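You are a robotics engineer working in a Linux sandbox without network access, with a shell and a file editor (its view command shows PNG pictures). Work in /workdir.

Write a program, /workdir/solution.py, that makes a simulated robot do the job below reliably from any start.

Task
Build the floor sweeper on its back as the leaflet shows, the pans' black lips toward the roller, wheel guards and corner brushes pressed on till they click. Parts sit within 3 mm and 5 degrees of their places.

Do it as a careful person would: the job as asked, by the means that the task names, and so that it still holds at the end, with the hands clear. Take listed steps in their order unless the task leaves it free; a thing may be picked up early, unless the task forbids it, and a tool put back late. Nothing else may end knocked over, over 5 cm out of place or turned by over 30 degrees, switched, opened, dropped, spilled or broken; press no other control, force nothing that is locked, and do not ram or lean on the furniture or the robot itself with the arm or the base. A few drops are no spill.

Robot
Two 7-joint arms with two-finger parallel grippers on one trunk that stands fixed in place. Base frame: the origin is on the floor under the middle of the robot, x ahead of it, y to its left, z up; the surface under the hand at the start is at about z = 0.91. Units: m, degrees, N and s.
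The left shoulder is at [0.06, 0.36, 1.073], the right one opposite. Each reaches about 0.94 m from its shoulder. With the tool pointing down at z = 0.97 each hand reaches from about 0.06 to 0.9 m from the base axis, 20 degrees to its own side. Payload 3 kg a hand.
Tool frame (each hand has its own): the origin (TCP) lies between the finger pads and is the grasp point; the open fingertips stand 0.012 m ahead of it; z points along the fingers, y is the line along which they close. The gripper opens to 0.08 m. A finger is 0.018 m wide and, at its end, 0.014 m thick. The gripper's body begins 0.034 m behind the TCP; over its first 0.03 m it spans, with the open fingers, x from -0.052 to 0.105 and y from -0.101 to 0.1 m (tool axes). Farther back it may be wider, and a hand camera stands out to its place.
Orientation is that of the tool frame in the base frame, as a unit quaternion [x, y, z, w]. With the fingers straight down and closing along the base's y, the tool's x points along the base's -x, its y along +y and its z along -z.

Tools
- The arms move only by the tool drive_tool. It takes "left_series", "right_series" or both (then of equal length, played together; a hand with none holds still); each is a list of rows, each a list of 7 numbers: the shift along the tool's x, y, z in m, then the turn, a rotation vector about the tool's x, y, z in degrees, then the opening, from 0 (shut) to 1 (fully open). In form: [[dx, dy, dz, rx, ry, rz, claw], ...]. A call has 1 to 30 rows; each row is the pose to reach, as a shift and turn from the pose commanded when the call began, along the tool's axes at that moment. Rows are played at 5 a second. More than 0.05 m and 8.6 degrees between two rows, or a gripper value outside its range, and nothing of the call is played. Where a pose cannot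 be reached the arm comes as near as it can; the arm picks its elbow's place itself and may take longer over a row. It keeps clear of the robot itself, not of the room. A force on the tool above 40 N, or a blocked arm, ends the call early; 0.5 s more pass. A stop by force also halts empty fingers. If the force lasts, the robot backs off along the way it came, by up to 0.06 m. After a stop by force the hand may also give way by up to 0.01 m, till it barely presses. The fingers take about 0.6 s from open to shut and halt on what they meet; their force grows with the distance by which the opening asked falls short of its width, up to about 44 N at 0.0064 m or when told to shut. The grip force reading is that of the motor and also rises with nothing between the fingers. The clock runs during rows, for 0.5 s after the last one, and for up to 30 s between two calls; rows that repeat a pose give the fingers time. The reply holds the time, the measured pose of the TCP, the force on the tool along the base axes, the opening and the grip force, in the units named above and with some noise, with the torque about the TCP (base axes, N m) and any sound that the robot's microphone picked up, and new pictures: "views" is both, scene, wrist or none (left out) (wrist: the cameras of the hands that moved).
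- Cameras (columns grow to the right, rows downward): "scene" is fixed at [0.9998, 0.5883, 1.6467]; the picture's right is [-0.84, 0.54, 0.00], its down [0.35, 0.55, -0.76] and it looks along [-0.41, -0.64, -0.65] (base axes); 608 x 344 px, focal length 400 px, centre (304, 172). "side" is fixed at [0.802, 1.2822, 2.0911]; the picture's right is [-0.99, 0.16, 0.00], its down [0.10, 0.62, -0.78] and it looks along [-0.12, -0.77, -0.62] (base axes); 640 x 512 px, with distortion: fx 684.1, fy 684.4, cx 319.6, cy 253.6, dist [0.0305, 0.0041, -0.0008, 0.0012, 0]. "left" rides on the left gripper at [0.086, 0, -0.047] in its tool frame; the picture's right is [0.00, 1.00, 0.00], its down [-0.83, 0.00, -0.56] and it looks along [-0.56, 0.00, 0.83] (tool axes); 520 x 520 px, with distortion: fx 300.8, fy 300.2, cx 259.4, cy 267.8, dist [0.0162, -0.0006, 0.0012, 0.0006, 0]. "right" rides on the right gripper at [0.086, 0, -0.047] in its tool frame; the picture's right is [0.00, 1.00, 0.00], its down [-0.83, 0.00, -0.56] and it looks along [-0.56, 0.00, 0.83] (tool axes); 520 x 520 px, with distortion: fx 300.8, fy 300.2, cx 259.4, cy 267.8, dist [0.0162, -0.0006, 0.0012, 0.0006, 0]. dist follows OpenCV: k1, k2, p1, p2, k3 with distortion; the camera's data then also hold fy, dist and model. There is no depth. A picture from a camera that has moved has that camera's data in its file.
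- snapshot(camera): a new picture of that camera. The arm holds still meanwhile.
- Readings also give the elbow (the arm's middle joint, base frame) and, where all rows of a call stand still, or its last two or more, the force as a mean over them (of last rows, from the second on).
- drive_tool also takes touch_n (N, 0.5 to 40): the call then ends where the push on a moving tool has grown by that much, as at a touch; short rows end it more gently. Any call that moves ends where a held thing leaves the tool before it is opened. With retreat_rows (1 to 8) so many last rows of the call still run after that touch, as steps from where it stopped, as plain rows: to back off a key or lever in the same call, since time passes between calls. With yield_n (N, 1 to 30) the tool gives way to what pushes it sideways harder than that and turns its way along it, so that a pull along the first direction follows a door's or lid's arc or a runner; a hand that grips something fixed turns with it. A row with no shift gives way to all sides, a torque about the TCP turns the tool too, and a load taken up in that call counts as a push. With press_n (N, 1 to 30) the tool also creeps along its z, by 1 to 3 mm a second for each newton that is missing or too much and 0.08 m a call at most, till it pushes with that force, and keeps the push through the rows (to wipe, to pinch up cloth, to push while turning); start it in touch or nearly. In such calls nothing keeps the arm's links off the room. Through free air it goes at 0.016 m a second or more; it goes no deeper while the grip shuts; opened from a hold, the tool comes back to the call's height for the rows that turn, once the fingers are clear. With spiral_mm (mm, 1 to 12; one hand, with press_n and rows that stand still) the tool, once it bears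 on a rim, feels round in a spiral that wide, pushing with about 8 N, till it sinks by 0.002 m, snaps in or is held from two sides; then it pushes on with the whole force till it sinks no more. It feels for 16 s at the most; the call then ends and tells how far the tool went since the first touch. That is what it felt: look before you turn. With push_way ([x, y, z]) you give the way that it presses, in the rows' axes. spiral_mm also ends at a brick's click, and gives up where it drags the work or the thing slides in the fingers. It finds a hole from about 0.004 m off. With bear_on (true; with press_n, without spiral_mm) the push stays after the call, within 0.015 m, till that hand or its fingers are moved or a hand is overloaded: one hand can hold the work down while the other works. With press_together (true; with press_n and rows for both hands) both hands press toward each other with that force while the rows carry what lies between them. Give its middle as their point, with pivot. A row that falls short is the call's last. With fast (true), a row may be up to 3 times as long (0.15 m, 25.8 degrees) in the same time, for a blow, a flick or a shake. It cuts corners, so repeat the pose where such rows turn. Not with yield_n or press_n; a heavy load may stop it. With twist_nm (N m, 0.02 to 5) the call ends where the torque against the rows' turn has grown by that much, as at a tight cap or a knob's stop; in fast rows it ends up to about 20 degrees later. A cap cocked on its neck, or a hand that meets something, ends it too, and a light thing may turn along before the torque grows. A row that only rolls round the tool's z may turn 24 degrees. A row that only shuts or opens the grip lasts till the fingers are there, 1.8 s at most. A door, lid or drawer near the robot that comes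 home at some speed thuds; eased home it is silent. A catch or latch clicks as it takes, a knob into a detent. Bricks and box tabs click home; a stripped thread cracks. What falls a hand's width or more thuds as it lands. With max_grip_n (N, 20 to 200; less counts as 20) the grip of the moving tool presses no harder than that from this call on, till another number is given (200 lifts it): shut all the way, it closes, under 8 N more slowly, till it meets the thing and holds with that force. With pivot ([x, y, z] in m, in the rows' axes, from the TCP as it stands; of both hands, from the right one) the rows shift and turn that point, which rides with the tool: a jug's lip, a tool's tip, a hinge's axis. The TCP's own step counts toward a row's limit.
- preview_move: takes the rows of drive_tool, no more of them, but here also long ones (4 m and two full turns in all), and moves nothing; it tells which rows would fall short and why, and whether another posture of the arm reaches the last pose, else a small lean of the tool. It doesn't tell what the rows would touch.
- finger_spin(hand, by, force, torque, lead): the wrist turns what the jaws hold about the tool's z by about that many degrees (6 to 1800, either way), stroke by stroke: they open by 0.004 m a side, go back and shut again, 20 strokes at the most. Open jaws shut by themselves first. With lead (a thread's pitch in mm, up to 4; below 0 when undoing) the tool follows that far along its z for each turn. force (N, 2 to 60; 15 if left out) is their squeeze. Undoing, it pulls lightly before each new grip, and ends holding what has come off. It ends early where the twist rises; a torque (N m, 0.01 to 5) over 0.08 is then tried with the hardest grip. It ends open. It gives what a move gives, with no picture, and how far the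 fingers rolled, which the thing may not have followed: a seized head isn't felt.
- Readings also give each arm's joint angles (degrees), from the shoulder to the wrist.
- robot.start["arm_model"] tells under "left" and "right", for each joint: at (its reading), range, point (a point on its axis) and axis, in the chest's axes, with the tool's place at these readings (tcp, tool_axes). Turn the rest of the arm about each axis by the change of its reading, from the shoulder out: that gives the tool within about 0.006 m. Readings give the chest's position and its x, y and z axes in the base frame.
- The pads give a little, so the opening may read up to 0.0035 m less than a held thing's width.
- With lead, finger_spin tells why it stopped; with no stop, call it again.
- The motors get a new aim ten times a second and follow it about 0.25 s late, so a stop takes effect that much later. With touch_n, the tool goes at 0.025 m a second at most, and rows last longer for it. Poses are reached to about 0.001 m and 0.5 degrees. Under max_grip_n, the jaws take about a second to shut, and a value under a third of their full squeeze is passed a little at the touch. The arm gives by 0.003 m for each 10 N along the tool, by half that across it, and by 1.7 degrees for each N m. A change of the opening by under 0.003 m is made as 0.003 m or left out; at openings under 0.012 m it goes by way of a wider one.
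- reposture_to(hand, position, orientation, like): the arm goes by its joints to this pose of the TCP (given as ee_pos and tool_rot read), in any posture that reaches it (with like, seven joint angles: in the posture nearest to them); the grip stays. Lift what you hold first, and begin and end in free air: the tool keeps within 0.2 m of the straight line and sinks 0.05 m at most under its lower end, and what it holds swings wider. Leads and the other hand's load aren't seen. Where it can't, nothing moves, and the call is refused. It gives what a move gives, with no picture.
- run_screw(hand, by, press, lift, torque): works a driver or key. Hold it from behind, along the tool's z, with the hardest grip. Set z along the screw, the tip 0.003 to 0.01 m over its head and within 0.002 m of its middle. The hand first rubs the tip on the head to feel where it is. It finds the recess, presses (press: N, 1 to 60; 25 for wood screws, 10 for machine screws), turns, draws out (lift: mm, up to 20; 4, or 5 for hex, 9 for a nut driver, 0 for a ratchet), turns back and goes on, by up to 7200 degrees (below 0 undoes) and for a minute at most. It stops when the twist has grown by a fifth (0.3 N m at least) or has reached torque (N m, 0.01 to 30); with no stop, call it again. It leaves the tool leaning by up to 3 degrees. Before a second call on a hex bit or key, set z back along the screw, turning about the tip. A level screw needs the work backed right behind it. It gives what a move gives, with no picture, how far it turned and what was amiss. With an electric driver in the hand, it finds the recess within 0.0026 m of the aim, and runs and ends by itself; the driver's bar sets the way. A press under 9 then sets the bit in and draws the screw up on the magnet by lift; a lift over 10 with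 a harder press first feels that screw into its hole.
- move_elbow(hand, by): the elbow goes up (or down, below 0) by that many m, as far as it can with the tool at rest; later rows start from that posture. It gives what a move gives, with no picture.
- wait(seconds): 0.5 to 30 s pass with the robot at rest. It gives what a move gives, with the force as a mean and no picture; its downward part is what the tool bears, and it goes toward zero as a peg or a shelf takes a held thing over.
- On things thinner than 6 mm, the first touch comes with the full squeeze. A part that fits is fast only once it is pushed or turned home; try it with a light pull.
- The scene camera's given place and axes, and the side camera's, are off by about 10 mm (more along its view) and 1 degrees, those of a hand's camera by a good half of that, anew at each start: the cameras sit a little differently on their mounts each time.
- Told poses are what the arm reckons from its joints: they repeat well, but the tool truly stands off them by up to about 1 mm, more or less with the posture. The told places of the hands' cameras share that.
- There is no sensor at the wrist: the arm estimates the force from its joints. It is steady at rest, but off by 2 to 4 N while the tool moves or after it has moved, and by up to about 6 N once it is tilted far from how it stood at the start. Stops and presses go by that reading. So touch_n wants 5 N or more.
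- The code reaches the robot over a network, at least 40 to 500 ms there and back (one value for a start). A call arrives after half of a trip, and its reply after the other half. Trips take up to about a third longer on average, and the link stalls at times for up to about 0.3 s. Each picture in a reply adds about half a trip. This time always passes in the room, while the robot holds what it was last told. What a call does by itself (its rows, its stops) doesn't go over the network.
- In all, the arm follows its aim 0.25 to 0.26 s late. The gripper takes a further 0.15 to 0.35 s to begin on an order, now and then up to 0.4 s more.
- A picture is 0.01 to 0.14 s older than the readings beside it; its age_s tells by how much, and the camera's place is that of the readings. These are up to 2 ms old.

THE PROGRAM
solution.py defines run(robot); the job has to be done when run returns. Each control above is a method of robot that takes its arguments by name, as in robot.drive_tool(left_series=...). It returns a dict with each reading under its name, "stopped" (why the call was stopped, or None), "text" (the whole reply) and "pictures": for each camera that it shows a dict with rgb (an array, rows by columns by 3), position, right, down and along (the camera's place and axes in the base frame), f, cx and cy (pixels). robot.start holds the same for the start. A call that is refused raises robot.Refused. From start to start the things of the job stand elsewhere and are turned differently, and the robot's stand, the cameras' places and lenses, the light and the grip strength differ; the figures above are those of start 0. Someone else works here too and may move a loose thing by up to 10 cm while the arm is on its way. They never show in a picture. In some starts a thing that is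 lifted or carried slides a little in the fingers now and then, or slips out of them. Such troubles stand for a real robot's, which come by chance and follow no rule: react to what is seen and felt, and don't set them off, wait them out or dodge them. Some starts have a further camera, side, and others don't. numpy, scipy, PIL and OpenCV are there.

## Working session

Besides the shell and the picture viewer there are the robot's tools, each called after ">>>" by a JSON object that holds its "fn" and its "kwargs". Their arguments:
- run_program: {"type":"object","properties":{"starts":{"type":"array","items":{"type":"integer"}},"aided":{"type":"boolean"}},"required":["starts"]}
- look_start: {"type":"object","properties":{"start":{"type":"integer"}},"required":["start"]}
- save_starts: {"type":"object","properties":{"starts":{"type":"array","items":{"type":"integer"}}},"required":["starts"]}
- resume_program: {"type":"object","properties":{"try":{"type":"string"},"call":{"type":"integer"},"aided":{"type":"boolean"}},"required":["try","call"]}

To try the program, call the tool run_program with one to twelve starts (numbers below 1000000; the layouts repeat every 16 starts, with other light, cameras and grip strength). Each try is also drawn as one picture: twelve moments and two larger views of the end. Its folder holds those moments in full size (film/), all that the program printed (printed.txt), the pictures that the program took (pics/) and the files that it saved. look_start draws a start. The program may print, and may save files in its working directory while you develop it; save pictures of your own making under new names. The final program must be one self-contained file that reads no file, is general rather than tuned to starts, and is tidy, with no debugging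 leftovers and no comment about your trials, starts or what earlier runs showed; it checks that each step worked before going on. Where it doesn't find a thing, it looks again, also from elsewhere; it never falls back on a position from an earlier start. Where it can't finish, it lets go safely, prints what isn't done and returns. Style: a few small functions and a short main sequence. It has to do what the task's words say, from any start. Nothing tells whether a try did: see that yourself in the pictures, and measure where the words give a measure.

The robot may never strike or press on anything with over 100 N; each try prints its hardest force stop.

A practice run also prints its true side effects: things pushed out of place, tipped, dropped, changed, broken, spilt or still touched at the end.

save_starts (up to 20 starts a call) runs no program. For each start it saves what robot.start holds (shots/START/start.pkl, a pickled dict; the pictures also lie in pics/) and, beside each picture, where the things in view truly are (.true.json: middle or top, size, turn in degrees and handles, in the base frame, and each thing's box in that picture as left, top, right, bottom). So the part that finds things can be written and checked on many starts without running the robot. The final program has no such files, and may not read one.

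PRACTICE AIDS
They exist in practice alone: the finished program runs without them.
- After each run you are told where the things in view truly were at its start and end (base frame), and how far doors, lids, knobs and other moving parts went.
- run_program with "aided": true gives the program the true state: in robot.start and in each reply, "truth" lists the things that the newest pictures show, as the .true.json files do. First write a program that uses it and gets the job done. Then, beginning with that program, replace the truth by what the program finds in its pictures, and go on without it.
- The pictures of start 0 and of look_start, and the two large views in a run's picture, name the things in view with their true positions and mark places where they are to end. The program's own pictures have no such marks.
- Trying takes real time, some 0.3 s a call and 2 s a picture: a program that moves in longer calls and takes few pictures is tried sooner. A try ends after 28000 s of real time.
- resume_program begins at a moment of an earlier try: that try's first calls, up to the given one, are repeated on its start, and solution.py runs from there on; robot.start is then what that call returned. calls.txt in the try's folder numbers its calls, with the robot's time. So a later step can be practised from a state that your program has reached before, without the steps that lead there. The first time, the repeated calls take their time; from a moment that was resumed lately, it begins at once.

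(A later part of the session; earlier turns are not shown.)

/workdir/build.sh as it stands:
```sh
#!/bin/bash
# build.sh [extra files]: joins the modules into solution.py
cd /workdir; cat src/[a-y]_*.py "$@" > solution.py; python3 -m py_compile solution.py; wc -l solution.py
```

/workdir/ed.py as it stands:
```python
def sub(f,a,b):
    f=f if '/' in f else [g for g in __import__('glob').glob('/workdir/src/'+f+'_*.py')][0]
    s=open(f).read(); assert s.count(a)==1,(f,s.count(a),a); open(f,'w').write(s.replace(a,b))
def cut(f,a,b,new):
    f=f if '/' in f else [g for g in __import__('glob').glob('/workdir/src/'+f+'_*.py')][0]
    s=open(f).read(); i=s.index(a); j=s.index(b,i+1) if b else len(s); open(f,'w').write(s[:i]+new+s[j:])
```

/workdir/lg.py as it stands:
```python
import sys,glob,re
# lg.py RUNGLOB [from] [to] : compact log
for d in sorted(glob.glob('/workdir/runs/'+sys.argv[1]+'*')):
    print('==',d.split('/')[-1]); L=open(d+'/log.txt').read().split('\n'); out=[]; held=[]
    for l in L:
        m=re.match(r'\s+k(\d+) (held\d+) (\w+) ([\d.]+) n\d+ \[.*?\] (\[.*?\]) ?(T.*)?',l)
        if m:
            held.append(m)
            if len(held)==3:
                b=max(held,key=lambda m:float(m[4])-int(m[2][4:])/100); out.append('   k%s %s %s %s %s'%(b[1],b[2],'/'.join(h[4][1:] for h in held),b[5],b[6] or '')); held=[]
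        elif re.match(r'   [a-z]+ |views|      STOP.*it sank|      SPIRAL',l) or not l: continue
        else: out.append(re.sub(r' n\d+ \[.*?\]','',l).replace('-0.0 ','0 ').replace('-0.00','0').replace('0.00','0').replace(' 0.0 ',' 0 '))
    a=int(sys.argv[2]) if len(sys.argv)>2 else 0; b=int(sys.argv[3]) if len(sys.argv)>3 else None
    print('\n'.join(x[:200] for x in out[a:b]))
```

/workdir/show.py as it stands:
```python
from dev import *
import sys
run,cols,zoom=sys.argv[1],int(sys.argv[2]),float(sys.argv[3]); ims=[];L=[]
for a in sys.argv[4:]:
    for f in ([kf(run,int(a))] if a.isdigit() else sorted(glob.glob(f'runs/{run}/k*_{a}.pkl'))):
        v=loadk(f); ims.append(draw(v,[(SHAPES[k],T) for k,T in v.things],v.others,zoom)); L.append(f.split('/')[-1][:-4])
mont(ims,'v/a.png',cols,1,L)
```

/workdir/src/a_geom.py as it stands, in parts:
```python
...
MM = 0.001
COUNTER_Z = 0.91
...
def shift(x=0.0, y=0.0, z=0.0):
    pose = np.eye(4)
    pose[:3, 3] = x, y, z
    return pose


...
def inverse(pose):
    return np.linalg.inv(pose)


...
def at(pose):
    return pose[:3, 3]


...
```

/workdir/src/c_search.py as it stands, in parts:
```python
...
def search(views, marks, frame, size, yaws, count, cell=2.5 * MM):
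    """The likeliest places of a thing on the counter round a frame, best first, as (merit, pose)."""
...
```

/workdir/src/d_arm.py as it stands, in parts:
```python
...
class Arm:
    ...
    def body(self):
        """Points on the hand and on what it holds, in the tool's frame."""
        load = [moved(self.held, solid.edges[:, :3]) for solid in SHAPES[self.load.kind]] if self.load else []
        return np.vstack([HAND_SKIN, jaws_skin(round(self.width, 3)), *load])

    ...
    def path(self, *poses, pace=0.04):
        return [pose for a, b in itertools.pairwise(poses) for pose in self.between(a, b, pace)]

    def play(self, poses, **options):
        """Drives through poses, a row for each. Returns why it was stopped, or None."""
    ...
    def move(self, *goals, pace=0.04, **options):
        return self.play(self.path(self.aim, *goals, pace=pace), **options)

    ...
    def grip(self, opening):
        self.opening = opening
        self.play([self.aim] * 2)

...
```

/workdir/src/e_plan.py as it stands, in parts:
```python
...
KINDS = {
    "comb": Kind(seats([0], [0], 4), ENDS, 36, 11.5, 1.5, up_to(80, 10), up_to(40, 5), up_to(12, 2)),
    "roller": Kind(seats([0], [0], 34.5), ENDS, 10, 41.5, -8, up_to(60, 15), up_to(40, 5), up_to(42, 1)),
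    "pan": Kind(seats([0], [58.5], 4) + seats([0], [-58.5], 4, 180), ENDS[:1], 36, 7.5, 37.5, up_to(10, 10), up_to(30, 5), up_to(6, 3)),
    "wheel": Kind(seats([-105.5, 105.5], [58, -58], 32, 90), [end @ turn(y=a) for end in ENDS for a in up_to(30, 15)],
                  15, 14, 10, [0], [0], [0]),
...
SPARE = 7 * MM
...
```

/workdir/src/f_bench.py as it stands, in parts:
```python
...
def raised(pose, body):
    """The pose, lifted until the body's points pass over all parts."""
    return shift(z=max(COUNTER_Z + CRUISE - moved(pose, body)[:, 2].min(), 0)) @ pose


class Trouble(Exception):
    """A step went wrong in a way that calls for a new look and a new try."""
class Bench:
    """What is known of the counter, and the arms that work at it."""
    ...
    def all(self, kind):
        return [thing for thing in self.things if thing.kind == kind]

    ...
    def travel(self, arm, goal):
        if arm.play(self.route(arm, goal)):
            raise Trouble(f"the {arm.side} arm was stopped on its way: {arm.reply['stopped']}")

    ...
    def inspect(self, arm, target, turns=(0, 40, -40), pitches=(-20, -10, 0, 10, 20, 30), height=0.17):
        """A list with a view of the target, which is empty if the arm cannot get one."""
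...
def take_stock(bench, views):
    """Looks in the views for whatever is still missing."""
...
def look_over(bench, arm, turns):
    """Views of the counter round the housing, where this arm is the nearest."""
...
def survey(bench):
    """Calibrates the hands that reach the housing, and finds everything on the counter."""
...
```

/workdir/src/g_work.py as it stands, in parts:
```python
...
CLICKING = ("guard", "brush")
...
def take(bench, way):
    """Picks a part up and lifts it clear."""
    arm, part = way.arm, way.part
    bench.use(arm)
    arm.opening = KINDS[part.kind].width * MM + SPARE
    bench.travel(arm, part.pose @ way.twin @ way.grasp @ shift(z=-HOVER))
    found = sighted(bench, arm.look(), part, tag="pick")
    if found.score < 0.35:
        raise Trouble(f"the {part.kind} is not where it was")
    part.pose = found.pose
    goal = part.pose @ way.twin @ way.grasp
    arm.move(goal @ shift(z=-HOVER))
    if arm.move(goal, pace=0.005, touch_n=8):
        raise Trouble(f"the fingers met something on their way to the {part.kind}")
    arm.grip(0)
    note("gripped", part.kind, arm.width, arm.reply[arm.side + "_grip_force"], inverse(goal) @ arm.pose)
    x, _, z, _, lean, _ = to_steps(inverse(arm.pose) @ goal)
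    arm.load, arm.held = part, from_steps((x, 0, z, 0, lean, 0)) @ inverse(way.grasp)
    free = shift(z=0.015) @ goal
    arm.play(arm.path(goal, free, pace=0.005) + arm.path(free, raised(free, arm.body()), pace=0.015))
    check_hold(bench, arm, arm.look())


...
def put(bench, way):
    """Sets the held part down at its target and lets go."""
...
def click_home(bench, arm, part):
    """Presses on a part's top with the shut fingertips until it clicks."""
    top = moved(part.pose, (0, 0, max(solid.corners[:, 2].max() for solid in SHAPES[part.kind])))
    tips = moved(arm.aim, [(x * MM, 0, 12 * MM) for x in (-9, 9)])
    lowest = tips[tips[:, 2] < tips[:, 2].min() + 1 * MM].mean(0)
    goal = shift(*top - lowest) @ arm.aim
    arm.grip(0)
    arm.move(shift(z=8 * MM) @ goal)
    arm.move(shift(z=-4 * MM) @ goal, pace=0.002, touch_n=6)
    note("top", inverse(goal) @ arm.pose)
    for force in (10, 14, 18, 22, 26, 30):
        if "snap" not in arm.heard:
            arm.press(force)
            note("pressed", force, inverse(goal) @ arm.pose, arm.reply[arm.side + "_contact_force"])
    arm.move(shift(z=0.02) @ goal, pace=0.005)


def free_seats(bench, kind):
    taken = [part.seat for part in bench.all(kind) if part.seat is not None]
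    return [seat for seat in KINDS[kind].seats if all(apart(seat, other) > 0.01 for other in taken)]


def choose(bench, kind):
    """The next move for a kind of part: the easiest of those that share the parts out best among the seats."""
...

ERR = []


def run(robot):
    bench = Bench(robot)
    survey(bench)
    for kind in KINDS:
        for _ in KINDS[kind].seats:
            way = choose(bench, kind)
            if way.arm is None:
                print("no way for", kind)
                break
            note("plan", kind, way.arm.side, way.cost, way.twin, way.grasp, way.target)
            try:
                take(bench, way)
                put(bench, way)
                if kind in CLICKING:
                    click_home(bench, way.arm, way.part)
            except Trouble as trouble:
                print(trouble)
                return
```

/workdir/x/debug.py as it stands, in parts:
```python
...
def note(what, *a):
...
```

```bash
cd /workdir && cat shots/1/pics/000_side.true.json | head -c 1500; echo; python3 - <<'E'
from ed import *
cut('g','ERR = []',None,'''ERR = []


def look_again(bench):
    """Lets go of what the hand may hold, and takes stock of the loose things anew."""
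    arm = bench.active
    spot = at(arm.pose) * (1, 1, 0) + (0, 0, COUNTER_Z + 0.02)
    if arm.load and arm.width > 4 * MM:
        note("still held", arm.load.kind, arm.width)
        bench.travel(arm, raised(arm.origin, arm.body()))
        arm.move(arm.origin, pace=0.005, touch_n=6)
        arm.grip(arm.width + SPARE)
    arm.load = None
    arm.move(shift(z=0.08) @ arm.aim, pace=0.015)
    views = bench.inspect(arm, spot) + bench.inspect(arm, spot, (60, -60, 100, -100))
    note("views", bench, views)
    bench.things = [thing for thing in bench.things if thing.seat is not None or thing.kind in ("housing", "leaflet", "bottle", "cradle")]
    for arm in sorted(bench.arms, key=lambda arm: arm is not bench.active):
        views += look_over(bench, arm, (0, 40, -40))
    take_stock(bench, views)
    note("views", bench, [])


def run(robot):
    bench = Bench(robot)
    survey(bench)
    for kind in KINDS:
        for _ in range(len(KINDS[kind].seats) + 3):
            if not free_seats(bench, kind) or all(part.seat is not None for part in bench.all(kind)):
                break
            way = choose(bench, kind)
            if way.arm is None:
                print("no way for", kind)
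                break
            note("plan", kind, way.arm.side, way.cost, way.twin, way.grasp, way.target)
            try:
                take(bench, way)
                put(bench, way)
                if kind in CLICKING:
                    click_home(bench, way.arm, way.part)
            except Trouble as trouble:
                print(kind, trouble)
                note("TROUBLE", str(trouble), inverse(bench.housing.pose) @ way.arm.pose, way.arm.width)
                look_again(bench)
''')
sub('g','''    arm.play(arm.path(goal, free, pace=0.005) + arm.path(free, raised(free, arm.body()), pace=0.015))
''','''    arm.origin = goal
    if arm.play(arm.path(goal, free, pace=0.005) + arm.path(free, raised(free, arm.body()), pace=0.015)):
        raise Trouble(f"lifting the {part.kind} was stopped: {arm.reply['stopped']}")
''')
sub('g','''    for force in (10, 14, 18, 22, 26, 30):''','''    for force in (22, 26, 30):''')
E
./build.sh x/debug.py
```

```text
{"time_s": 0.0, "things": [{"name": "red sweeper housing", "centre": [0.637, 0.072, 0.934], "size": [0.25, 0.254, 0.049], "yaw": -133.0, "tilt": 0, "foot_top_z": [0.91, 0.959], "box": [246, 253, 376, 336]}, {"name": "yellow comb", "centre": [0.86, 0.204, 0.914], "size": [0.17, 0.012, 0.009], "yaw": -121.0, "tilt": 0, "foot_top_z": [0.91, 0.919], "box": [216, 321, 249, 369]}, {"name": "brush roller", "centre": [0.954, 0.109, 0.94], "size": [0.189, 0.042, 0.042], "yaw": -113.0, "tilt": 11, "foot_top_z": [0.916, 0.964], "box": [167, 292, 205, 344]}, {"name": "grey dust pan", "centre": [0.755, 0.331, 0.934], "size": [0.17, 0.057, 0.048], "yaw": -135.0, "tilt": 0, "foot_top_z": [0.91, 0.958], "box": [256, 335, 320, 402]}, {"name": "grey dust pan", "centre": [0.808, 0.27, 0.934], "size": [0.17, 0.057, 0.048], "yaw": 41.0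, "tilt": 0, "foot_top_z": [0.91, 0.958], "box": [226, 323, 293, 386]}, {"name": "sweeper wheel", "centre": [0.343, -0.122, 0.942], "size": [0.038, 0.048, 0.048], "yaw": -134.0, "tilt": 11, "foot_top_z": [0.914, 0.97], "box": [387, 227, 404, 240]}, {"name": "sweeper wheel", "centre": [0.398, -0.174, 0.942], "size": [0.038, 0.048, 0.048], "yaw": -134.0, "tilt": 11, "foot_top_z": [0.914, 0.97], "box": [371, 224, 380, 233]}, {"name": "sweeper wheel", "centre": [0.453, -0.227, 0.942], "size": [0.038, 0.048, 0.048], "yaw": -134.0, "tilt": 11, "foot_top_z": [0.914, 0.97], "box": [339, 214, 355, 226]}, {"name": "sweeper wheel", "centre": [0.508, -0.279, 0.942], "size": [0.
1183 solution.py
```

>>> {"fn": "run_program", "kwargs": {"starts": [3,5,6,7,8,11], "aided": true}}

```text
start 3: the program ran to its end; ended at 1083 s after 451 calls; force stops 0; side effects: none; picture: runs/015_start3/film.png
truly, at the start (base frame, m): red sweeper housing middle [0.634, 0.001, 0.934], turned -137.0 degrees; yellow comb middle [0.877, 0.141, 0.914], turned -137.0 degrees; brush roller middle [0.922, 0.023, 0.94], turned -139.0 degrees; grey dust pan middle [0.761, 0.238, 0.934], turned -127.0 degrees; grey dust pan middle [0.808, 0.16, 0.934], turned -136.0 degrees; sweeper wheel middle [0.34, -0.175, 0.942], turned -136.0 degrees; sweeper wheel middle [0.393, -0.23, 0.942], turned -136.0 degrees; sweeper wheel middle [0.446, -0.285, 0.942], turned -136.0 degrees; sweeper wheel middle [0.498, -0.34, 0.942], turned -136.0 degrees; black wheel guard middle [0.495, -0.102, 0.917], turned -134.0 degrees; black wheel guard middle [0.446, -0.161, 0.917], turned -129.0 degrees; corner brush middle [0.548, -0.257, 0.922], turned 162.0 degrees; corner brush middle [0.808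, -0.108, 0.922], turned -144.0 degrees; corner brush middle [0.645, -0.239, 0.922], turned -27.0 degrees; corner brush middle [0.572, -0.432, 0.922], turned -59.0 degrees; wheel rack middle [0.42, -0.258, 0.928], turned -136.0 degrees
truly, at the end (base frame, m): red sweeper housing middle [0.637, 0.001, 0.934], turned -138.0 degrees; yellow comb middle [0.638, 0.001, 0.918], turned -138.0 degrees; brush roller middle [0.638, 0.0, 0.945], turned -138.0 degrees; grey dust pan middle [0.676, -0.042, 0.938], turned -138.0 degrees; grey dust pan middle [0.86, 0.137, 0.934], turned -128.0 degrees; sweeper wheel middle [0.679, 0.114, 0.942], turned -138.0 degrees; sweeper wheel middle [0.597, -0.112, 0.942], turned -139.0 degrees; sweeper wheel middle [0.755, 0.027, 0.942], turned -139.0 degrees; sweeper wheel middle [0.521, -0.026, 0.942], turned -138.0 degrees; black wheel guard middle [0.716, 0.07, 0.957], turned -139.0 degrees; black wheel guard middle [0.558, -0.069, 0.957], turned -138.0 degrees; corner brush middle [0.635, -0.155, 0.954], turned -154.0 degrees; corner brush middle [0.64, 0.156, 0.954], turned -9.0 degrees; corner brush middle [0.482, 0.017, 0.954], turned 1.0 degrees; corner brush middle [0.572, -0.432, 0.922], turned -59.0 degrees; roller rest middle [0.924, 0.022, 0.927], turned -139.0 degrees
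truly, parts that move: top sink unit drawer slides from 0 (shut) to 475 (open) mm: 0 at the start, 0 to 0 on the way, 0 at the end
pan the pan is not where it was
pan the fingers met something on their way to the pan
pan the fingers met something on their way to the pan
pan the fingers met something on their way to the pan
wheel the wheel does not go in

start 5: the program ran to its end; ended at 1297 s after 452 calls; force stops 0; side effects: none; picture: runs/015_start5/film.png
truly, at the start (base frame, m): red sweeper housing middle [0.581, -0.003, 0.934], turned -140.0 degrees; yellow comb middle [0.906, 0.006, 0.914], turned -126.0 degrees; brush roller middle [0.857, 0.073, 0.94], turned -135.0 degrees; grey dust pan middle [0.689, 0.237, 0.934], turned -134.0 degrees; grey dust pan middle [0.805, 0.136, 0.934], turned -131.0 degrees; sweeper wheel middle [0.271, -0.205, 0.942], turned -132.0 degrees; sweeper wheel middle [0.328, -0.256, 0.942], turned -132.0 degrees; sweeper wheel middle [0.385, -0.306, 0.942], turned -132.0 degrees; sweeper wheel middle [0.441, -0.357, 0.942], turned -132.0 degrees; black wheel guard middle [0.429, -0.112, 0.917], turned -129.0 degrees; black wheel guard middle [0.354, -0.157, 0.917], turned -140.0 degrees; corner brush middle [0.526, -0.206, 0.922], turned 43.0 degrees; corner brush middle [0.468, -0.255, 0.922], turned 38.0 degrees; corner brush middle [0.674, -0.163, 0.922], turned 112.0 degrees; corner brush middle [0.565, -0.255, 0.922], turned 53.0 degrees; sweeper leaflet middle [0.722, -0.325, 1.043], turned -137.0 degrees
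truly, at the end (base frame, m): red sweeper housing middle [0.562, 0.0, 0.934], turned -137.0 degrees; yellow comb middle [0.906, 0.006, 0.914], turned -126.0 degrees; brush roller middle [0.563, 0.0, 0.945], turned -137.0 degrees; grey dust pan middle [0.523, 0.043, 0.938], turned 43.0 degrees; grey dust pan middle [0.601, -0.043, 0.938], turned -137.0 degrees; sweeper wheel middle [0.6, 0.114, 0.942], turned -137.0 degrees; sweeper wheel middle [0.678, 0.028, 0.942], turned -137.0 degrees; sweeper wheel middle [0.445, -0.029, 0.942], turned -137.0 degrees; black wheel guard middle [0.64, 0.071, 0.957], turned -138.0 degrees; black wheel guard middle [0.484, -0.071, 0.957], turned -137.0 degrees; corner brush middle [0.588, 0.172, 0.922], turned 66.0 degrees; corner brush middle [0.562, -0.156, 0.954], turned 99.0 degrees; corner brush middle [0.407, 0.014, 0.954], turned -74.0 degrees; corner brush middle [0.717, -0.014, 0.954], turned 52.0 degrees; top sink unit drawer middle [0.577, -0.122, 0.787], slid to 0.0 (shut 0.0, open 0.475); wheel rack middle [0.358, -0.279, 0.928], turned -132.0 degrees
truly, parts that move: top sink unit drawer slides from 0 (shut) to 475 (open) mm: 0 at the start, 0 to 0 on the way, 0 at the end
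no way for comb
pan the pan does not go in
wheel the wheel does not go in
wheel the housing is not where it was

start 6: the program ran to its end; ended at 805 s after 317 calls; force stops 0; side effects: none; picture: runs/015_start6/film.png
truly, at the start (base frame, m): red sweeper housing middle [0.723, 0.059, 0.934], turned -138.0 degrees; yellow comb middle [0.915, 0.2, 0.914], turned -141.0 degrees; brush roller middle [0.966, 0.158, 0.94], turned -132.0 degrees; grey dust pan middle [0.79, 0.347, 0.934], turned -140.0 degrees; grey dust pan middle [0.884, 0.283, 0.934], turned -129.0 degrees; sweeper wheel middle [0.418, -0.097, 0.942], turned -142.0 degrees; sweeper wheel middle [0.465, -0.157, 0.942], turned -142.0 degrees; sweeper wheel middle [0.511, -0.217, 0.942], turned -142.0 degrees; sweeper wheel middle [0.558, -0.277, 0.942], turned -142.0 degrees; black wheel guard middle [0.576, -0.044, 0.917], turned -132.0 degrees; black wheel guard middle [0.47, -0.037, 0.917], turned -137.0 degrees; corner brush middle [0.572, 0.159, 0.922], turned -77.0 degrees; corner brush middle [0.59, -0.166, 0.922], turned 40.0 degrees; corner brush middle [0.674, -0.155, 0.922], turned 51.0 degrees; corner brush middle [0.639, -0.213, 0.922], turned 44.0 degrees; wheel rack middle [0.488, -0.188, 0.928], turned -142.0 degrees
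truly, at the end (base frame, m): red sweeper housing middle [0.738, 0.066, 0.934], turned -137.0 degrees; yellow comb middle [0.738, 0.065, 0.918], turned -137.0 degrees; brush roller middle [0.738, 0.066, 0.945], turned -137.0 degrees; grey dust pan middle [0.698, 0.109, 0.938], turned 43.0 degrees; grey dust pan middle [0.778, 0.024, 0.938], turned -137.0 degrees; sweeper wheel middle [0.621, 0.036, 0.942], turned -137.0 degrees; sweeper wheel middle [0.776, 0.18, 0.942], turned -137.0 degrees; sweeper wheel middle [0.854, 0.096, 0.942], turned -137.0 degrees; sweeper wheel middle [0.7, -0.049, 0.942], turned -137.0 degrees; black wheel guard middle [0.66, -0.006, 0.957], turned -136.0 degrees; black wheel guard middle [0.815, 0.138, 0.957], turned -137.0 degrees; corner brush middle [0.739, -0.09, 0.954], turned 115.0 degrees; corner brush middle [0.59, -0.166, 0.922], turned 40.0 degrees; corner brush middle [0.674, -0.155, 0.922], turned 51.0 degrees; corner brush middle [0.583, 0.079, 0.954], turned 163.0 degrees; sweeper leaflet middle [0.865, -0.174, 1.043], turned -135.0 degrees
truly, parts that move: top sink unit drawer slides from 0 (shut) to 475 (open) mm: 0 at the start, 0 to 0 on the way, 0 at the end
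wheel the wheel does not go in

start 7: the program crashed; ended at 1346 s after 555 calls; force stops 0; side effects: none; picture: runs/015_start7/film.png
truly, at the start (base frame, m): red sweeper housing middle [0.615, 0.108, 0.934], turned -133.0 degrees; yellow comb middle [0.862, 0.23, 0.914], turned -131.0 degrees; brush roller middle [0.91, 0.162, 0.94], turned -124.0 degrees; grey dust pan middle [0.72, 0.341, 0.934], turned -133.0 degrees; grey dust pan middle [0.8, 0.282, 0.934], turned -128.0 degrees; sweeper wheel middle [0.314, -0.064, 0.942], turned -135.0 degrees; sweeper wheel middle [0.367, -0.118, 0.942], turned -135.0 degrees; sweeper wheel middle [0.42, -0.172, 0.942], turned -135.0 degrees; sweeper wheel middle [0.474, -0.226, 0.942], turned -135.0 degrees; black wheel guard middle [0.457, -0.006, 0.917], turned -135.0 degrees; black wheel guard middle [0.434, -0.084, 0.917], turned -135.0 degrees; corner brush middle [0.732, -0.03, 0.922], turned -69.0 degrees; corner brush middle [0.574, -0.204, 0.922], turned -147.0 degrees; corner brush middle [0.644, -0.123, 0.922], turned 67.0 degrees; corner brush middle [0.516, -0.315, 0.922], turned -25.0 degrees; wheel rack middle [0.394, -0.146, 0.928], turned -135.0 degrees
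truly, at the end (base frame, m): red sweeper housing middle [0.702, 0.153, 0.934], turned -130.0 degrees; yellow comb middle [0.705, 0.149, 0.921], turned -130.0 degrees; brush roller middle [0.693, 0.152, 0.954], turned -124.0 degrees; grey dust pan middle [0.657, 0.19, 0.941], turned 50.0 degrees; grey dust pan middle [0.747, 0.116, 0.938], turned -130.0 degrees; sweeper wheel middle [0.725, 0.27, 0.942], turned -130.0 degrees; sweeper wheel middle [0.679, 0.035, 0.942], turned -130.0 degrees; sweeper wheel middle [0.814, 0.197, 0.942], turned -130.0 degrees; sweeper wheel middle [0.59, 0.108, 0.942], turned -130.0 degrees; black wheel guard middle [0.458, -0.005, 0.917], turned -135.0 degrees; black wheel guard middle [0.436, -0.084, 0.917], turned -136.0 degrees; corner brush middle [0.732, -0.03, 0.922], turned -70.0 degrees; corner brush middle [0.574, -0.204, 0.922], turned -147.0 degrees; corner brush middle [0.644, -0.123, 0.922], turned 67.0 degrees; corner brush middle [0.517, -0.315, 0.922], turned -26.0 degrees; wheel rack middle [0.395, -0.145, 0.928], turned -135.0 degrees
truly, parts that move: top sink unit drawer slides from 0 (shut) to 475 (open) mm: 0 at the start, 0 to 0 on the way, 0 at the end
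roller the roller is not where it was
roller the roller does not go in
guard the housing is not where it was
guard the guard does not go in
guard the housing is not where it was
guard the guard does not go in
guard the housing is not where it was
brush the housing is not where it was
Traceback (most recent call last):
  File "solution.py", line 1183, in run
    def run(robot): _run(Spy(robot))
                    ~~~~^^^^^^^^^^^^
  File "solution.py", line 1125, in run
    take(bench, way)
    ~~~~^^^^^^^^^^^^
  File "solution.py", line 1001, in take
    if arm.move(goal, pace=0.005, touch_n=8):
       ~~~~~~~~^^^^^^^^^^^^^^^^^^^^^^^^^^^^^
  File "solution.py", line 576, in move
    return self.play(self.path(self.aim, *goals, pace=pace), **options)
           ~~~~~~~~~^^^^^^^^^^^^^^^^^^^^^^^^^^^^^^^^^^^^^^^^^^^^^^^^^^^
  File "solution.py", line 565, in play
    self.read(self.robot.drive_tool(**{self.side + "_series": rows}, **options))
              ~~~~~~~~~~~~~~~~~~~~~^^^^^^^^^^^^^^^^^^^^^^^^^^^^^^^^^^^^^^^^^^^^
  File "solution.py", line 1178, in drive_tool
    r = s.r.drive_tool(**k); st = r["stopped"]
Refused: row 1 steps farther than a row can; nothing moved

start 8: the program ran to its end; ended at 506 s after 251 calls; force stops 0; side effects: none; picture: runs/015_start8/film.png
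truly, at the start (base frame, m): red sweeper housing middle [0.673, 0.056, 0.934], turned -134.0 degrees; yellow comb middle [0.902, 0.222, 0.914], turned -146.0 degrees; brush roller middle [0.929, 0.142, 0.94], turned -138.0 degrees; grey dust pan middle [0.77, 0.303, 0.934], turned -131.0 degrees; grey dust pan middle [0.827, 0.243, 0.934], turned -135.0 degrees; sweeper wheel middle [0.355, -0.11, 0.942], turned -135.0 degrees; sweeper wheel middle [0.409, -0.164, 0.942], turned -135.0 degrees; sweeper wheel middle [0.463, -0.217, 0.942], turned -135.0 degrees; sweeper wheel middle [0.517, -0.271, 0.942], turned -135.0 degrees; black wheel guard middle [0.548, -0.073, 0.917], turned 45.0 degrees; black wheel guard middle [0.473, -0.098, 0.917], turned -133.0 degrees; corner brush middle [0.596, -0.38, 0.922], turned 24.0 degrees; corner brush middle [0.446, 0.023, 0.922], turned -77.0 degrees; corner brush middle [0.641, -0.167, 0.922], turned -136.0 degrees; corner brush middle [0.552, -0.208, 0.922], turned -148.0 degrees; wheel rack middle [0.436, -0.191, 0.928], turned -135.0 degrees
truly, at the end (base frame, m): red sweeper housing middle [0.672, 0.051, 0.934], turned -134.0 degrees; yellow comb middle [0.673, 0.051, 0.918], turned -134.0 degrees; brush roller middle [0.673, 0.051, 0.945], turned -134.0 degrees; grey dust pan middle [0.63, 0.09, 0.938], turned 46.0 degrees; grey dust pan middle [0.714, 0.011, 0.938], turned -134.0 degrees; sweeper wheel middle [0.642, -0.065, 0.942], turned -134.0 degrees; sweeper wheel middle [0.787, 0.087, 0.942], turned -134.0 degrees; sweeper wheel middle [0.704, 0.167, 0.942], turned -134.0 degrees; sweeper wheel middle [0.558, 0.014, 0.942], turned -134.0 degrees; black wheel guard middle [0.745, 0.127, 0.957], turned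 47.0 degrees; black wheel guard middle [0.6, -0.025, 0.957], turned -134.0 degrees; corner brush middle [0.596, -0.38, 0.922], turned 24.0 degrees; corner brush middle [0.683, -0.104, 0.954], turned -18.0 degrees; corner brush middle [0.662, 0.206, 0.954], turned -138.0 degrees; corner brush middle [0.552, -0.208, 0.922], turned -148.0 degrees; sweeper leaflet middle [0.81, -0.212, 1.043], turned -130.0 degrees
truly, parts that move: top sink unit drawer slides from 0 (shut) to 475 (open) mm: 0 at the start, 0 to 0 on the way, 0 at the end; soap dispenser pump slides from 0 (shut) to 13 (open) mm: -0 at the start, -0 to -0 on the way, -0 at the end

start 11: the program ran to its end; ended at 765 s after 335 calls; force stops 0; side effects: none; picture: runs/015_start11/film.png
truly, at the start (base frame, m): red sweeper housing middle [0.613, 0.096, 0.934], turned -131.0 degrees; yellow comb middle [0.831, 0.239, 0.914], turned -126.0 degrees; brush roller middle [0.874, 0.182, 0.94], turned -137.0 degrees; grey dust pan middle [0.75, 0.353, 0.934], turned -135.0 degrees; grey dust pan middle [0.782, 0.281, 0.934], turned -135.0 degrees; sweeper wheel middle [0.3, -0.062, 0.942], turned -134.0 degrees; sweeper wheel middle [0.355, -0.115, 0.942], turned -134.0 degrees; sweeper wheel middle [0.409, -0.168, 0.942], turned -134.0 degrees; sweeper wheel middle [0.464, -0.221, 0.942], turned -134.0 degrees; black wheel guard middle [0.49, -0.038, 0.917], turned -134.0 degrees; black wheel guard middle [0.421, -0.071, 0.917], turned -133.0 degrees; corner brush middle [0.76, -0.007, 0.922], turned 1.0 degrees; corner brush middle [0.518, -0.166, 0.922], turned 52.0 degrees; corner brush middle [0.716, -0.057, 0.922], turned 26.0 degrees; corner brush middle [0.577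, -0.196, 0.922], turned 138.0 degrees; sweeper leaflet middle [0.801, -0.175, 1.043], turned -136.0 degrees
truly, at the end (base frame, m): red sweeper housing middle [0.611, 0.101, 0.934], turned -132.0 degrees; yellow comb middle [0.611, 0.102, 0.918], turned -132.0 degrees; brush roller middle [0.612, 0.101, 0.945], turned -132.0 degrees; grey dust pan middle [0.567, 0.141, 0.938], turned 48.0 degrees; grey dust pan middle [0.654, 0.062, 0.938], turned -132.0 degrees; sweeper wheel middle [0.725, 0.14, 0.942], turned -132.0 degrees; sweeper wheel middle [0.498, 0.061, 0.942], turned -132.0 degrees; sweeper wheel middle [0.639, 0.218, 0.942], turned -132.0 degrees; sweeper wheel middle [0.583, -0.016, 0.942], turned -132.0 degrees; black wheel guard middle [0.541, 0.023, 0.957], turned -132.0 degrees; black wheel guard middle [0.682, 0.18, 0.957], turned -132.0 degrees; corner brush middle [0.596, 0.256, 0.954], turned 17.0 degrees; corner brush middle [0.627, -0.053, 0.954], turned 128.0 degrees; corner brush middle [0.767, 0.103, 0.954], turned 39.0 degrees; corner brush middle [0.577, -0.196, 0.922], turned 138.0 degrees; roller rest middle [0.874, 0.181, 0.927], turned -137.0 degrees
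truly, parts that move: top sink unit drawer slides from 0 (shut) to 475 (open) mm: 0 at the start, 0 to 0 on the way, 0 at the end
guard the guard does not go in
```

```bash
cd /workdir && cat > ev.py <<'E'
import sys,glob,re
# ev.py RUNGLOB [n before]: only the lines round troubles
n=int(sys.argv[2]) if len(sys.argv)>2 else 6
import subprocess
for d in sorted(glob.glob('/workdir/runs/'+sys.argv[1]+'*')):
    L=[l for l in subprocess.run(['python3','lg.py',d.split('/')[-1]+'/'],capture_output=True,text=True).stdout.split('\n') if 'after housing' not in l]
    keep=set([0])
    for i,l in enumerate(L):
        if re.search('TROUBLE|STOP|thud',l): keep|=set(range(max(0,i-n),i+1))
    last=-1
    for i in sorted(keep):
        if i!=last+1: print('...')
        print(L[i]); last=i
E
sed -i "s#sys.argv\[1\]+'\*')):#sys.argv[1]+('' if sys.argv[1][-1]=='/' else '*'))):#; s#print('==',d.split('/')\[-1\])#print('==',d.strip('/').split('/')[-1])#" lg.py
for s in 3 5 6 7 8 11; do grep -h '^cal\|^   brush\|^   comb' runs/015_start$s/log.txt | head -4 | cut -c1-220; done; python3 ev.py 015_start3 9
```

```text
cal left [2.5 -1.2 10.7 | -0.05 -0.06 -0.39] [634.5 0.5 910.0 | -0.00 -0.00 -136.76] [0.38 0.46 0.5  0.43 0.09 0.2  0.36] [0.93, 0.87, 0.86, 0.9, 0.87, 0.9, 0.93]
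cal right [-3.5 1.0 2.1 | -0.68 0.14 0.21] [633.6 0.4 910.0 | -0.00 -0.00 -136.46] [0.32 0.28 0.28 0.16 0.22 0.22] [0.91, 0.87, 0.94, 0.9, 0.94, 0.94]
   comb 0.43/0.64(-273,65) 0.36/0.65(-249,62) 0.27/0.47(-301,66) 0.23/0.53(-224,61) 0.19/0.39(-327,66)
   brush 0.27/0.54(-51,198) 0.22/0.44(157,179) 0.19/0.47(238,124) 0.17/0.44(343,270) 0.00/0.08(149,156)
cal right [-3.6 1.1 -12.7 | 0.13 0.56 -1.08] [582.1 -2.0 910.0 | -0.00 -0.00 -139.56] [0.28 0.23 0.27 0.34 0.21 0.25] [0.95, 0.86, 0.91, 0.91, 0.93, 0.92]
cal left [3.2 -0.9 -0.6 | 0.08 0.37 -0.02] [580.4 -1.7 910.0 | -0.00 -0.00 -139.81] [0.09 0.22 0.2  0.09 0.16 0.21 0.1 ] [0.92, 0.87, 0.94, 0.92, 0.9, 0.94, 0.94]
   comb 0.47/0.67(-253,203) 0.31/0.54(-230,210) 0.29/0.51(-281,195) 0.24/0.53(-301,189) 0.24/0.48(-205,216)
   brush 0.27/0.66(249,120) 0.23/0.50(173,183) 0.22/0.51(29,184) 0.21/0.51(172,119) 0.00/0.07(21,158)
cal left [-4.2 -3.4 -0.6 | 0.18 -0.28 -0.31] [723.4 59.5 910.0 | -0.00 -0.00 -137.94] [0.18 0.13 0.08 0.31 0.19] [0.89, 0.94, 0.94, 0.93, 0.93]
cal right [-4.3 8.2 4.0 | -0.01 0.68 -0.08] [724.0 58.6 910.0 | -0.00 -0.00 -137.77] [0.24 0.28 0.22] [0.88, 0.91, 0.91]
   comb 0.72/0.98(-237,22) 0.46/0.75(-213,22) 0.44/0.88(-187,21) 0.43/0.72(-265,25) 0.30/0.61(-288,26)
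   brush 0.30/0.83(47,-174) 0.24/0.57(182,126) 0.24/0.63(244,145) 0.19/0.47(249,77)
cal left [1.5 2.6 -3.3 | -0.19 -0.17 -0.08] [615.0 108.2 910.0 | -0.00 -0.00 -132.43] [0.25 0.25 0.24 0.3  0.36 0.43 0.41] [0.93, 0.88, 0.91, 0.92, 0.91, 0.92, 0.94]
cal right [8.7 0.6 5.8 | -0.01 0.18 0.00] [615.7 107.1 910.0 | -0.00 -0.00 -132.28] [0.26 0.39 0.23 0.26 0.19 0.36] [0.92, 0.87, 0.89, 0.91, 0.94, 0.93]
   comb 0.45/0.58(-257,101) 0.25/0.40(-285,100) 0.24/0.37(-227,101) 0.18/0.36(-202,102) 0.18/0.35(-306,99)
   brush 0.24/0.53(22,180) 0.17/0.38(154,175) 0.16/0.52(379,212) 0.15/0.37(259,178) 0.00/0.06(246,156) 0.00/0.06(15,152)
cal left [4.4 4.2 3.1 | 0.34 0.66 -0.02] [672.7 56.4 910.0 | -0.00 -0.00 -133.57] [0.28 0.19 0.16 0.17 0.18] [0.88, 0.91, 0.93, 0.91, 0.94]
cal right [-1.0 -0.6 0.7 | -0.00 -0.02 -0.19] [673.0 56.6 910.0 | -0.00 -0.00 -133.80] [0.19 0.32 0.25 0.22 0.26] [0.95, 0.87, 0.93, 0.92, 0.95]
   comb 0.56/0.80(-278,50) 0.39/0.66(-301,56) 0.32/0.57(-253,44) 0.31/0.63(-326,61) 0.25/0.55(-229,40)
   brush 0.32/0.72(184,131) 0.22/0.60(183,-138) 0.10/0.31(274,95) 0.09/0.29(369,244) 0.01/0.17(200,-134)
cal left [1.0 2.9 0.4 | -0.09 0.72 0.24] [613.3 96.5 910.0 | -0.00 -0.00 -130.74] [0.15 0.2  0.11 0.14 0.25 0.16 0.32] [0.94, 0.89, 0.9, 0.91, 0.91, 0.93, 0.93]
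cal right [-3.2 4.4 -4.3 | -0.04 0.09 -0.83] [613.9 97.0 910.0 | -0.00 -0.00 -131.14] [0.19 0.2  0.2  0.24 0.18 0.18] [0.92, 0.88, 0.94, 0.92, 0.92, 0.96]
   comb 0.43/0.59(-250,71) 0.27/0.45(-274,67) 0.26/0.41(-225,73) 0.22/0.43(-200,75) 0.16/0.34(-301,66)
   brush 0.30/0.64(-19,179) 0.29/0.63(49,180) 0.23/0.58(261,103) 0.21/0.50(243,165)
== 015_start3
...
gripped pan 072 38.1 [0 0.1 -0.6 | 0.02 0.15 -0.16]
   k47 held0 .82/.82/.83 [0.6 -0.8 0.0 | 0.00 0.01 -0.05] T[ 0 -1  1]
   k50 held0 .86/.86/.87 [-0.0 -0.1 0.1 | -0.01 0.01 0.03] T[0 0 1]
   k53 place housing 0.88 [0.0 0.2 0.2 | 0.04 -0.18 0.06] T[ 0 -1 -1]
down [-0.2 -0.3 33.9 | 0.34 0.25 -0.12] [-0.04, 0.1, -0.09]
spiral [-1.0 0.4 -0.9 | -0.11 0.06 -0.12] 072
   k55 after pan 0.62 [-0.5 0.6 0 | 0.05 0.22 0.12] T[ 0 -1  0]
plan pan left 0.9931 [0.0 0 0.0 | 0 0 0] [0.0 0 49.5 | -180 0 0] [0.0 -58.5 4.0 | 0 0 180]
   k56 pick pan 0.09 [-3.4 -0.4 0 | -0.01 0.03 1.93] T[-14  52   0]
TROUBLE the pan is not where it was [-233.3 -2.8 104.2 | -179.78 -1.74 0.14] 0.0142
plan pan left 4.8721 [0.0 0 0.0 | 6.00 0 0] [0.0 0 50.9 | 179.32 0 -15.69] [0.0 -58.5 4.0 | 0 0 180]
   k59 pick pan 0.73 [0.6 -0.1 0 | 0.02 0.35 0.04] T[0 0 1]
TROUBLE the fingers met something on their way to the pan [-252.8 43.2 61.9 | -173.30 -14.68 16.42] 0.0142
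plan pan left 4.9189 [0.0 0 0.0 | 6.00 0 0] [0.0 0 50.9 | 179.32 0 -15.69] [0.0 -58.5 4.0 | 0 0 180]
   k62 pick pan 0.76 [0.1 -0.2 0 | 0.04 0.35 0.11] T[0 0 1]
TROUBLE the fingers met something on their way to the pan [-252.6 43.9 61.9 | -172.88 -14.48 16.91] 0.0142
plan pan left 4.9502 [0.0 0 0.0 | 6.00 0 0] [0.0 0 50.9 | 179.32 0 -15.69] [0.0 -58.5 4.0 | 0 0 180]
   k65 pick pan 0.73 [0.1 0.2 0.1 | 0.06 0.32 0.12] T[ 0 -1  1]
TROUBLE the fingers met something on their way to the pan [-253.0 44.9 61.8 | -173.17 -14.27 16.50] 0.0142
...
spiral [0.1 -1.1 4.6 | -0.21 -0.15 -0.10] 0.0132
   k100 held0 .37/.35/.36 [-0.0 0.0 -0.0 | 0.00 -0.00 -0.02] T[ 0 -1 -5]
   k103 place housing 0.89 [0.9 0.7 0.1 | 0 0.04 -0.48] T[-1  1 -1]
down [-0.3 -0.1 4.5 | -0.09 0.25 -0.11] [-0.06, -0.14, -0.02]
spiral [0.4 -1.2 4.5 | -0.09 0.25 -0.11] 0.0132
   k104 held0 .39/.31/.53 [-0.0 0.1 -0.0 | 0.00 -0.00 0.00] T[ 1 -1 -4]
   k107 place housing 0.91 [-0.7 -0.3 0.1 | 0.03 -0.05 -0.45] T[-1  1 -1]
down [0.1 0.1 4.1 | -0.16 -0.03 -0.01] [-0.26, 0.06, -0.14]
spiral [1.0 -0.8 4.2 | -0.01 -0.09 -1.04] 0.0132
TROUBLE the wheel does not go in [105.3 57.1 58.6 | -128.30 -126.03 -0.23] 0.0132
```

```bash
cd /workdir && python3 lg.py 015_start3 | grep -v 'after housing' | grep -n -A14 'k8[0-9] pick wheel' | head -12 | cut -c1-170; python3 ev.py 015_start5 17 | cut -c1-170;  python3 ev.py 015_start6 22 | cut -c1-170
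```

```text
59:   k88 pick wheel 0.66 [-1.2 0.1 0 | 0.02 0 0.34] T[ 1 -1 -1]
60-gripped wheel 0.0132 37.4 [0.3 0.2 -0.4 | -0.30 0.30 -0.09]
61-   k89 held0 .80/.80/.83 [-0.1 -0.7 -0.0 | 0.00 -0.00 0.04] T[ 1 -1 -1]
62-   k92 held0 .74/.74/.72 [-0.1 -0.1 -0.0 | -0.00 -0.00 -0.01] T[ 1 -1 -1]
63-   k95 place housing 0.89 [0.6 0 0.1 | -0.05 -0.05 0.08] T[-1  1 -1]
64-down [-0.4 0 4.7 | 0.35 -0.04 -0.37] [-0.21, -0.02, -0.19]
65-spiral [-0.1 -1.0 4.4 | 0.11 0.23 -0.48] 0.0132
66-   k96 held0 .40/.33/.35 [0.1 0.0 -0.0 | 0.00 -0.00 -0.02] T[ 0 -1 -5]
67-   k99 place housing 0.92 [0.2 -1.2 0.1 | -0.01 0.01 0.07] T[-1  1 -1]
68-down [0.4 -0.5 4.6 | 0.24 -0.33 -0.10] [-0.13, -0.08, -0.12]
69-spiral [0.1 -1.1 4.6 | -0.21 -0.15 -0.10] 0.0132
70-   k100 held0 .37/.35/.36 [-0.0 0.0 -0.0 | 0.00 -0.00 -0.02] T[ 0 -1 -5]
== 015_start5
...
   k43 place housing 0.84 [-0.3 0.2 0.2 | -0.05 -0.14 -0.01] T[ 0  0 -1]
down [-0.3 0.6 27.4 | 0.29 -0.47 0.07] [0.18, 0.21, -0.01]
spiral [1.8 1.6 17.1 | 0.97 -3.28 -0.41] 073
spiral [1.1 3.4 17.2 | 0.98 -3.28 -0.16] 073
   k45 held6 .28/.49/.50 [-1.0 0.3 -0.0 | -0.00 -0.00 0.12] T[5 1 1]
   k47 place housing 0.82 [0.7 1.7 -0.1 | 0.06 0.06 0.05] T[ 0  1 -1]
down [-0.1 0.2 20.0 | -0.13 -0.16 0.03] [0.24, 0.21, 0.01]
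spiral [-1.5 -0.1 17.3 | 0.06 0.01 1.01] 073
spiral [-1.7 -0.3 17.1 | -0.09 -0.05 0.14] 073
   k49 held6 .34/.44/.52 [3.1 -0.4 0.0 | 0.00 0.00 -0.12] T[ 3  2 -1]
   k51 place housing 0.81 [6.2 -1.6 0 | 0.03 0.07 0.36] T[ 0  1 -1]
down [-0.4 0.3 17.7 | -0.04 -0.27 -0.08] [0.16, 0.05, 0.13]
spiral [-1.3 1.0 17.3 | -0.07 -0.02 1.01] 073
   k52 held0 .55/.47/.43 [-0.1 -0.2 0.0 | 0.01 0.00 -0.15] T[4 2 0]
   k55 place housing 0.74 [4.0 -0.9 0 | 0.09 0.02 0.57] T[ 1  1 -1]
down [-0.2 0.2 17.8 | 0.03 -0.23 0.18] [0.09, 0.11, -0.02]
spiral [-1.1 0.6 17.2 | -0.15 -0.04 0.55] 073
TROUBLE the pan does not go in [-0.7 58.5 70.8 | 1.54 -179.88 0.23] 073
...
   k93 held6 .32/.45/.45 [-7.3 2.5 -0.0 | -0.01 -0.00 -0.08] T[ 10  -2 -12]
   k95 place housing 0.88 [-0.1 -0.1 -0.1 | 0.09 -0.05 -0.05] T[ 1  1 -1]
down [0.5 1.0 24.4 | 0.13 -0.06 0.15] [0.27, 0.15, 0.06]
spiral [0.2 1.6 24.0 | 0.17 -0.16 -0.25] 0.0127
   k96 held0 .34/.29/.42 [-0.2 0.2 -0.0 | -0.00 0.00 0.04] T[ 10  -2 -11]
   k99 place housing 0.92 [-0.6 -0.8 -0.1 | 0.13 0.01 0.37] T[1 1 0]
down [-0.3 0.2 25.4 | 0.11 0.07 -0.11] [0.11, 0.16, 0.01]
spiral [-0.1 0.6 23.8 | 0.05 -0.08 -0.62] 0.0127
   k100 held0 .42/.48/.45 [-0.1 0.6 -0.0 | -0.00 0.00 -0.00] T[ 10  -2 -12]
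   k103 place housing 0.92 [0.9 -0.8 -0.2 | 0.06 0 0.18] T[1 1 0]
down [0.3 0.5 25.2 | 0.08 -0.38 -0.04] [0.12, 0.12, 0.03]
spiral [0.0 1.8 24.0 | -0.07 -0.33 0.94] 0.0127
   k104 held0 .35/.40/.40 [-0.5 0.4 -0.0 | 0.00 0.00 -0.00] T[ 10  -2 -11]
   k107 place housing 0.91 [-0.4 -0.6 -0.1 | 0.06 -0.02 0.73] T[0 1 0]
down [-0.1 -0.4 26.8 | -0.36 0.47 0.20] [0.28, 0.14, -0.03]
spiral [-0.2 0.9 24.4 | 0.13 0.19 1.48] 0.0127
spiral [0.3 1.8 24.2 | -0.29 0.01 -0.16] 0.0127
TROUBLE the wheel does not go in [-103.9 -49.6 79.1 | -126.91 127.07 0.02] 0.0127
still held wheel 0.0127
plan wheel right 0.8079 [0.0 0 0.0 | 0 0 180] [0.0 0 22.0 | 0 180 0] [-105.5 -58.0 32.0 | 0 0 -90]
   k110 pick wheel 0.84 [2.1 1.2 -0.1 | -0.01 0 -0.18] T[-1  1 -2]
gripped wheel 0.013 34.3 [0.8 0 -0.2 | -0.06 -0.25 0.06]
   k111 held0 .58/.50/.45 [0.3 1.1 0.0 | 0.00 -0.00 -0.06] T[ 1 -1 -2]
   k115 held6 .25/.48/.47 [-5.7 -0.0 -0.0 | 0.00 -0.00 0.01] T[ 7  1 -9]
   k117 place housing 0.93 [-0.4 1.4 -0.1 | 0.01 -0.03 0.48] T[1 0 0]
down [-0.4 0.1 22.8 | 0.08 0.09 -0.10] [-0.24, 0.02, 0.01]
spiral [2.0 -3.9 9.8 | 0.21 -0.22 0.78] 0.0127
spiral [2.0 -4.4 9.7 | -0.15 -0.25 0.67] 0.0127
   k120 held18 .35/.39/.54 [2.9 -0.6 -1.7 | -0.01 -0.00 0.02] T[ 4  1 -7]
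   k121 place housing 0.22 [-0.8 -5.6 0 | 0 -0.01 -3.17] T[-4 -2  0]
TROUBLE the housing is not where it was [-104.9 -60.8 111.5 | 126.79 127.50 -0.50] 0.0127
== 015_start6
...
down [-0.6 0.2 -0.5 | 0.23 -0.15 0.09] [0.02, 0.03, -0.14]
   k60 after pan 0.67 [-0.9 0.3 0.8 | 0.64 0.77 0.03] T[ 1  0 -1]
plan wheel left 0.4875 [0.0 0 0.0 | 0 0 0] [0.0 0 22.0 | 0 180 0] [-105.5 -58.0 32.0 | 0 0 90]
   k61 pick wheel 0.83 [-1.3 -0.4 0 | -0.03 0 -0.29] T[ 0 -1  0]
gripped wheel 0.0134 31.3 [-0.2 -0.1 0.5 | -0.14 -0.29 0.37]
   k62 held0 .37/.30/.42 [-0.1 1.0 -0.0 | -0.00 -0.00 -0.05] T[  1   0 -10]
   k66 held6 .33/.48/.54 [-8.7 -2.0 -0.0 | 0.00 -0.00 0.02] T[ 11   2 -11]
   k68 place housing 0.87 [0.8 -0.8 0 | 0.23 0 -0.17] T[1 1 0]
down [0.8 0.2 23.0 | 0.23 -0.13 -0.43] [0.34, 0.16, -0.04]
spiral [1.1 0.7 22.4 | 0.16 -0.54 -0.42] 0.0127
   k69 held0 .51/.46/.39 [-0.1 -0.3 -0.0 | -0.00 -0.00 0.02] T[ 10   1 -11]
   k72 place housing 0.89 [-2.0 0.1 -0.1 | 0.14 0 -0.02] T[0 1 0]
down [0.6 -0.1 23.3 | -0.08 -0.13 0.33] [0.06, 0.27, -0.18]
spiral [1.1 1.3 22.5 | -0.03 -0.23 -0.03] 0.0127
   k73 held0 .40/.40/.39 [-0.1 -0.1 -0.0 | -0.00 0.00 0.02] T[ 10   1 -10]
   k76 place housing 0.90 [-2.7 -0.2 -0.2 | 0 0.02 -0.30] T[1 1 0]
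down [0.5 -0.3 22.8 | -0.10 -0.13 0.04] [0.31, 0.13, -0.08]
spiral [0.6 1.5 22.8 | 0.24 -0.61 -0.12] 0.0127
   k77 held0 .42/.45/.60 [-0.0 0.1 -0.0 | -0.00 -0.00 -0.01] T[ 10   2 -10]
   k80 place housing 0.91 [-3.6 0.1 -0.1 | 0.01 0 0.08] T[1 1 0]
down [0.9 -0.4 23.0 | 0.07 0.33 0.20] [0.26, 0.23, 0.03]
spiral [1.0 1.0 22.7 | 0.21 0.01 -0.06] 0.0127
TROUBLE the wheel does not go in [-107.6 -47.7 76.3 | -127.18 127.31 0.54] 0.0127
```

```bash
cd /workdir && python3 show.py 015_start6 3 0.8 62 65 81 && cp v/a.png v/b.png && python3 show.py 015_start5 3 0.8 37 40 44 && python3 -c "
import cv2,numpy as np; cv2.imwrite('v/a.png',np.vstack([cv2.imread('v/b.png'),cv2.imread('v/a.png')]))"; python3 lg.py 015_start5 | grep -v 'after housing' | sed -n 10,24p | cut -c1-170; python3 lg.py 015_start5 | grep -B7 -m1 'k93' | cut -c1-170
```

```text
down [0.5 0.1 0.4 | 0.02 -0.01 -0.07] [0.3, -0.24, 0.18]
   k35 after roller 0.83 [1.4 -0.3 3.9 | 0 -2.20 -0.05] T[-1 -1 -4]
plan pan left 0.7184 [0.0 0 0.0 | 0 0 0] [0.0 0 49.5 | 0 180 0] [0.0 58.5 4.0 | 0 0 0]
   k36 pick pan 0.94 [0.1 0.8 -0.1 | -0.01 -0.38 0.21] T[0 1 0]
gripped pan 072 34.1 [-0.7 0.6 -0.2 | 0.17 0.16 0.13]
   k37 held0 .79/.69/.75 [-0.4 1.2 0.1 | -0.02 0.02 -0.11] T[0 1 0]
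   k40 held0 .75/.75/.74 [-1.3 -0.2 0.1 | 0.01 -0.01 -0.17] T[1 2 0]
   k43 place housing 0.84 [-0.3 0.2 0.2 | -0.05 -0.14 -0.01] T[ 0  0 -1]
down [-0.3 0.6 27.4 | 0.29 -0.47 0.07] [0.18, 0.21, -0.01]
spiral [1.8 1.6 17.1 | 0.97 -3.28 -0.41] 073
spiral [1.1 3.4 17.2 | 0.98 -3.28 -0.16] 073
   k45 held6 .28/.49/.50 [-1.0 0.3 -0.0 | -0.00 -0.00 0.12] T[5 1 1]
   k47 place housing 0.82 [0.7 1.7 -0.1 | 0.06 0.06 0.05] T[ 0  1 -1]
down [-0.1 0.2 20.0 | -0.13 -0.16 0.03] [0.24, 0.21, 0.01]
spiral [-1.5 -0.1 17.3 | 0.06 0.01 1.01] 073
down [0.4 -0.1 1.2 | 0.08 0.02 -0.45] [0.09, 0.22, 0.12]
   k86 after housing 0.90 [0.4 0.6 -0.1 | 0.08 -0.18 -0.20] T[ 1  1 -1]
   k87 after wheel 0.67 [0.2 -0.7 0.8 | -0.08 0 -0.27] T[ 1 -1 -1]
plan wheel left 0.6315 [0.0 0 0.0 | 0 0 180] [0.0 0 22.0 | 0 180 0] [-105.5 -58.0 32.0 | 0 0 90]
   k88 pick wheel 0.79 [2.4 1.2 0 | 0 0 -0.59] T[-3  1 -1]
gripped wheel 0.013 34.4 [-0.1 0.1 -0.8 | 0.41 -0.31 -0.23]
   k90 held6 .19/.31/.40 [-5.2 1.0 -0.0 | 0.00 0.00 -0.01] T[  8  -1 -12]
   k93 held6 .32/.45/.45 [-7.3 2.5 -0.0 | -0.01 -0.00 -0.08] T[ 10  -2 -12]
```

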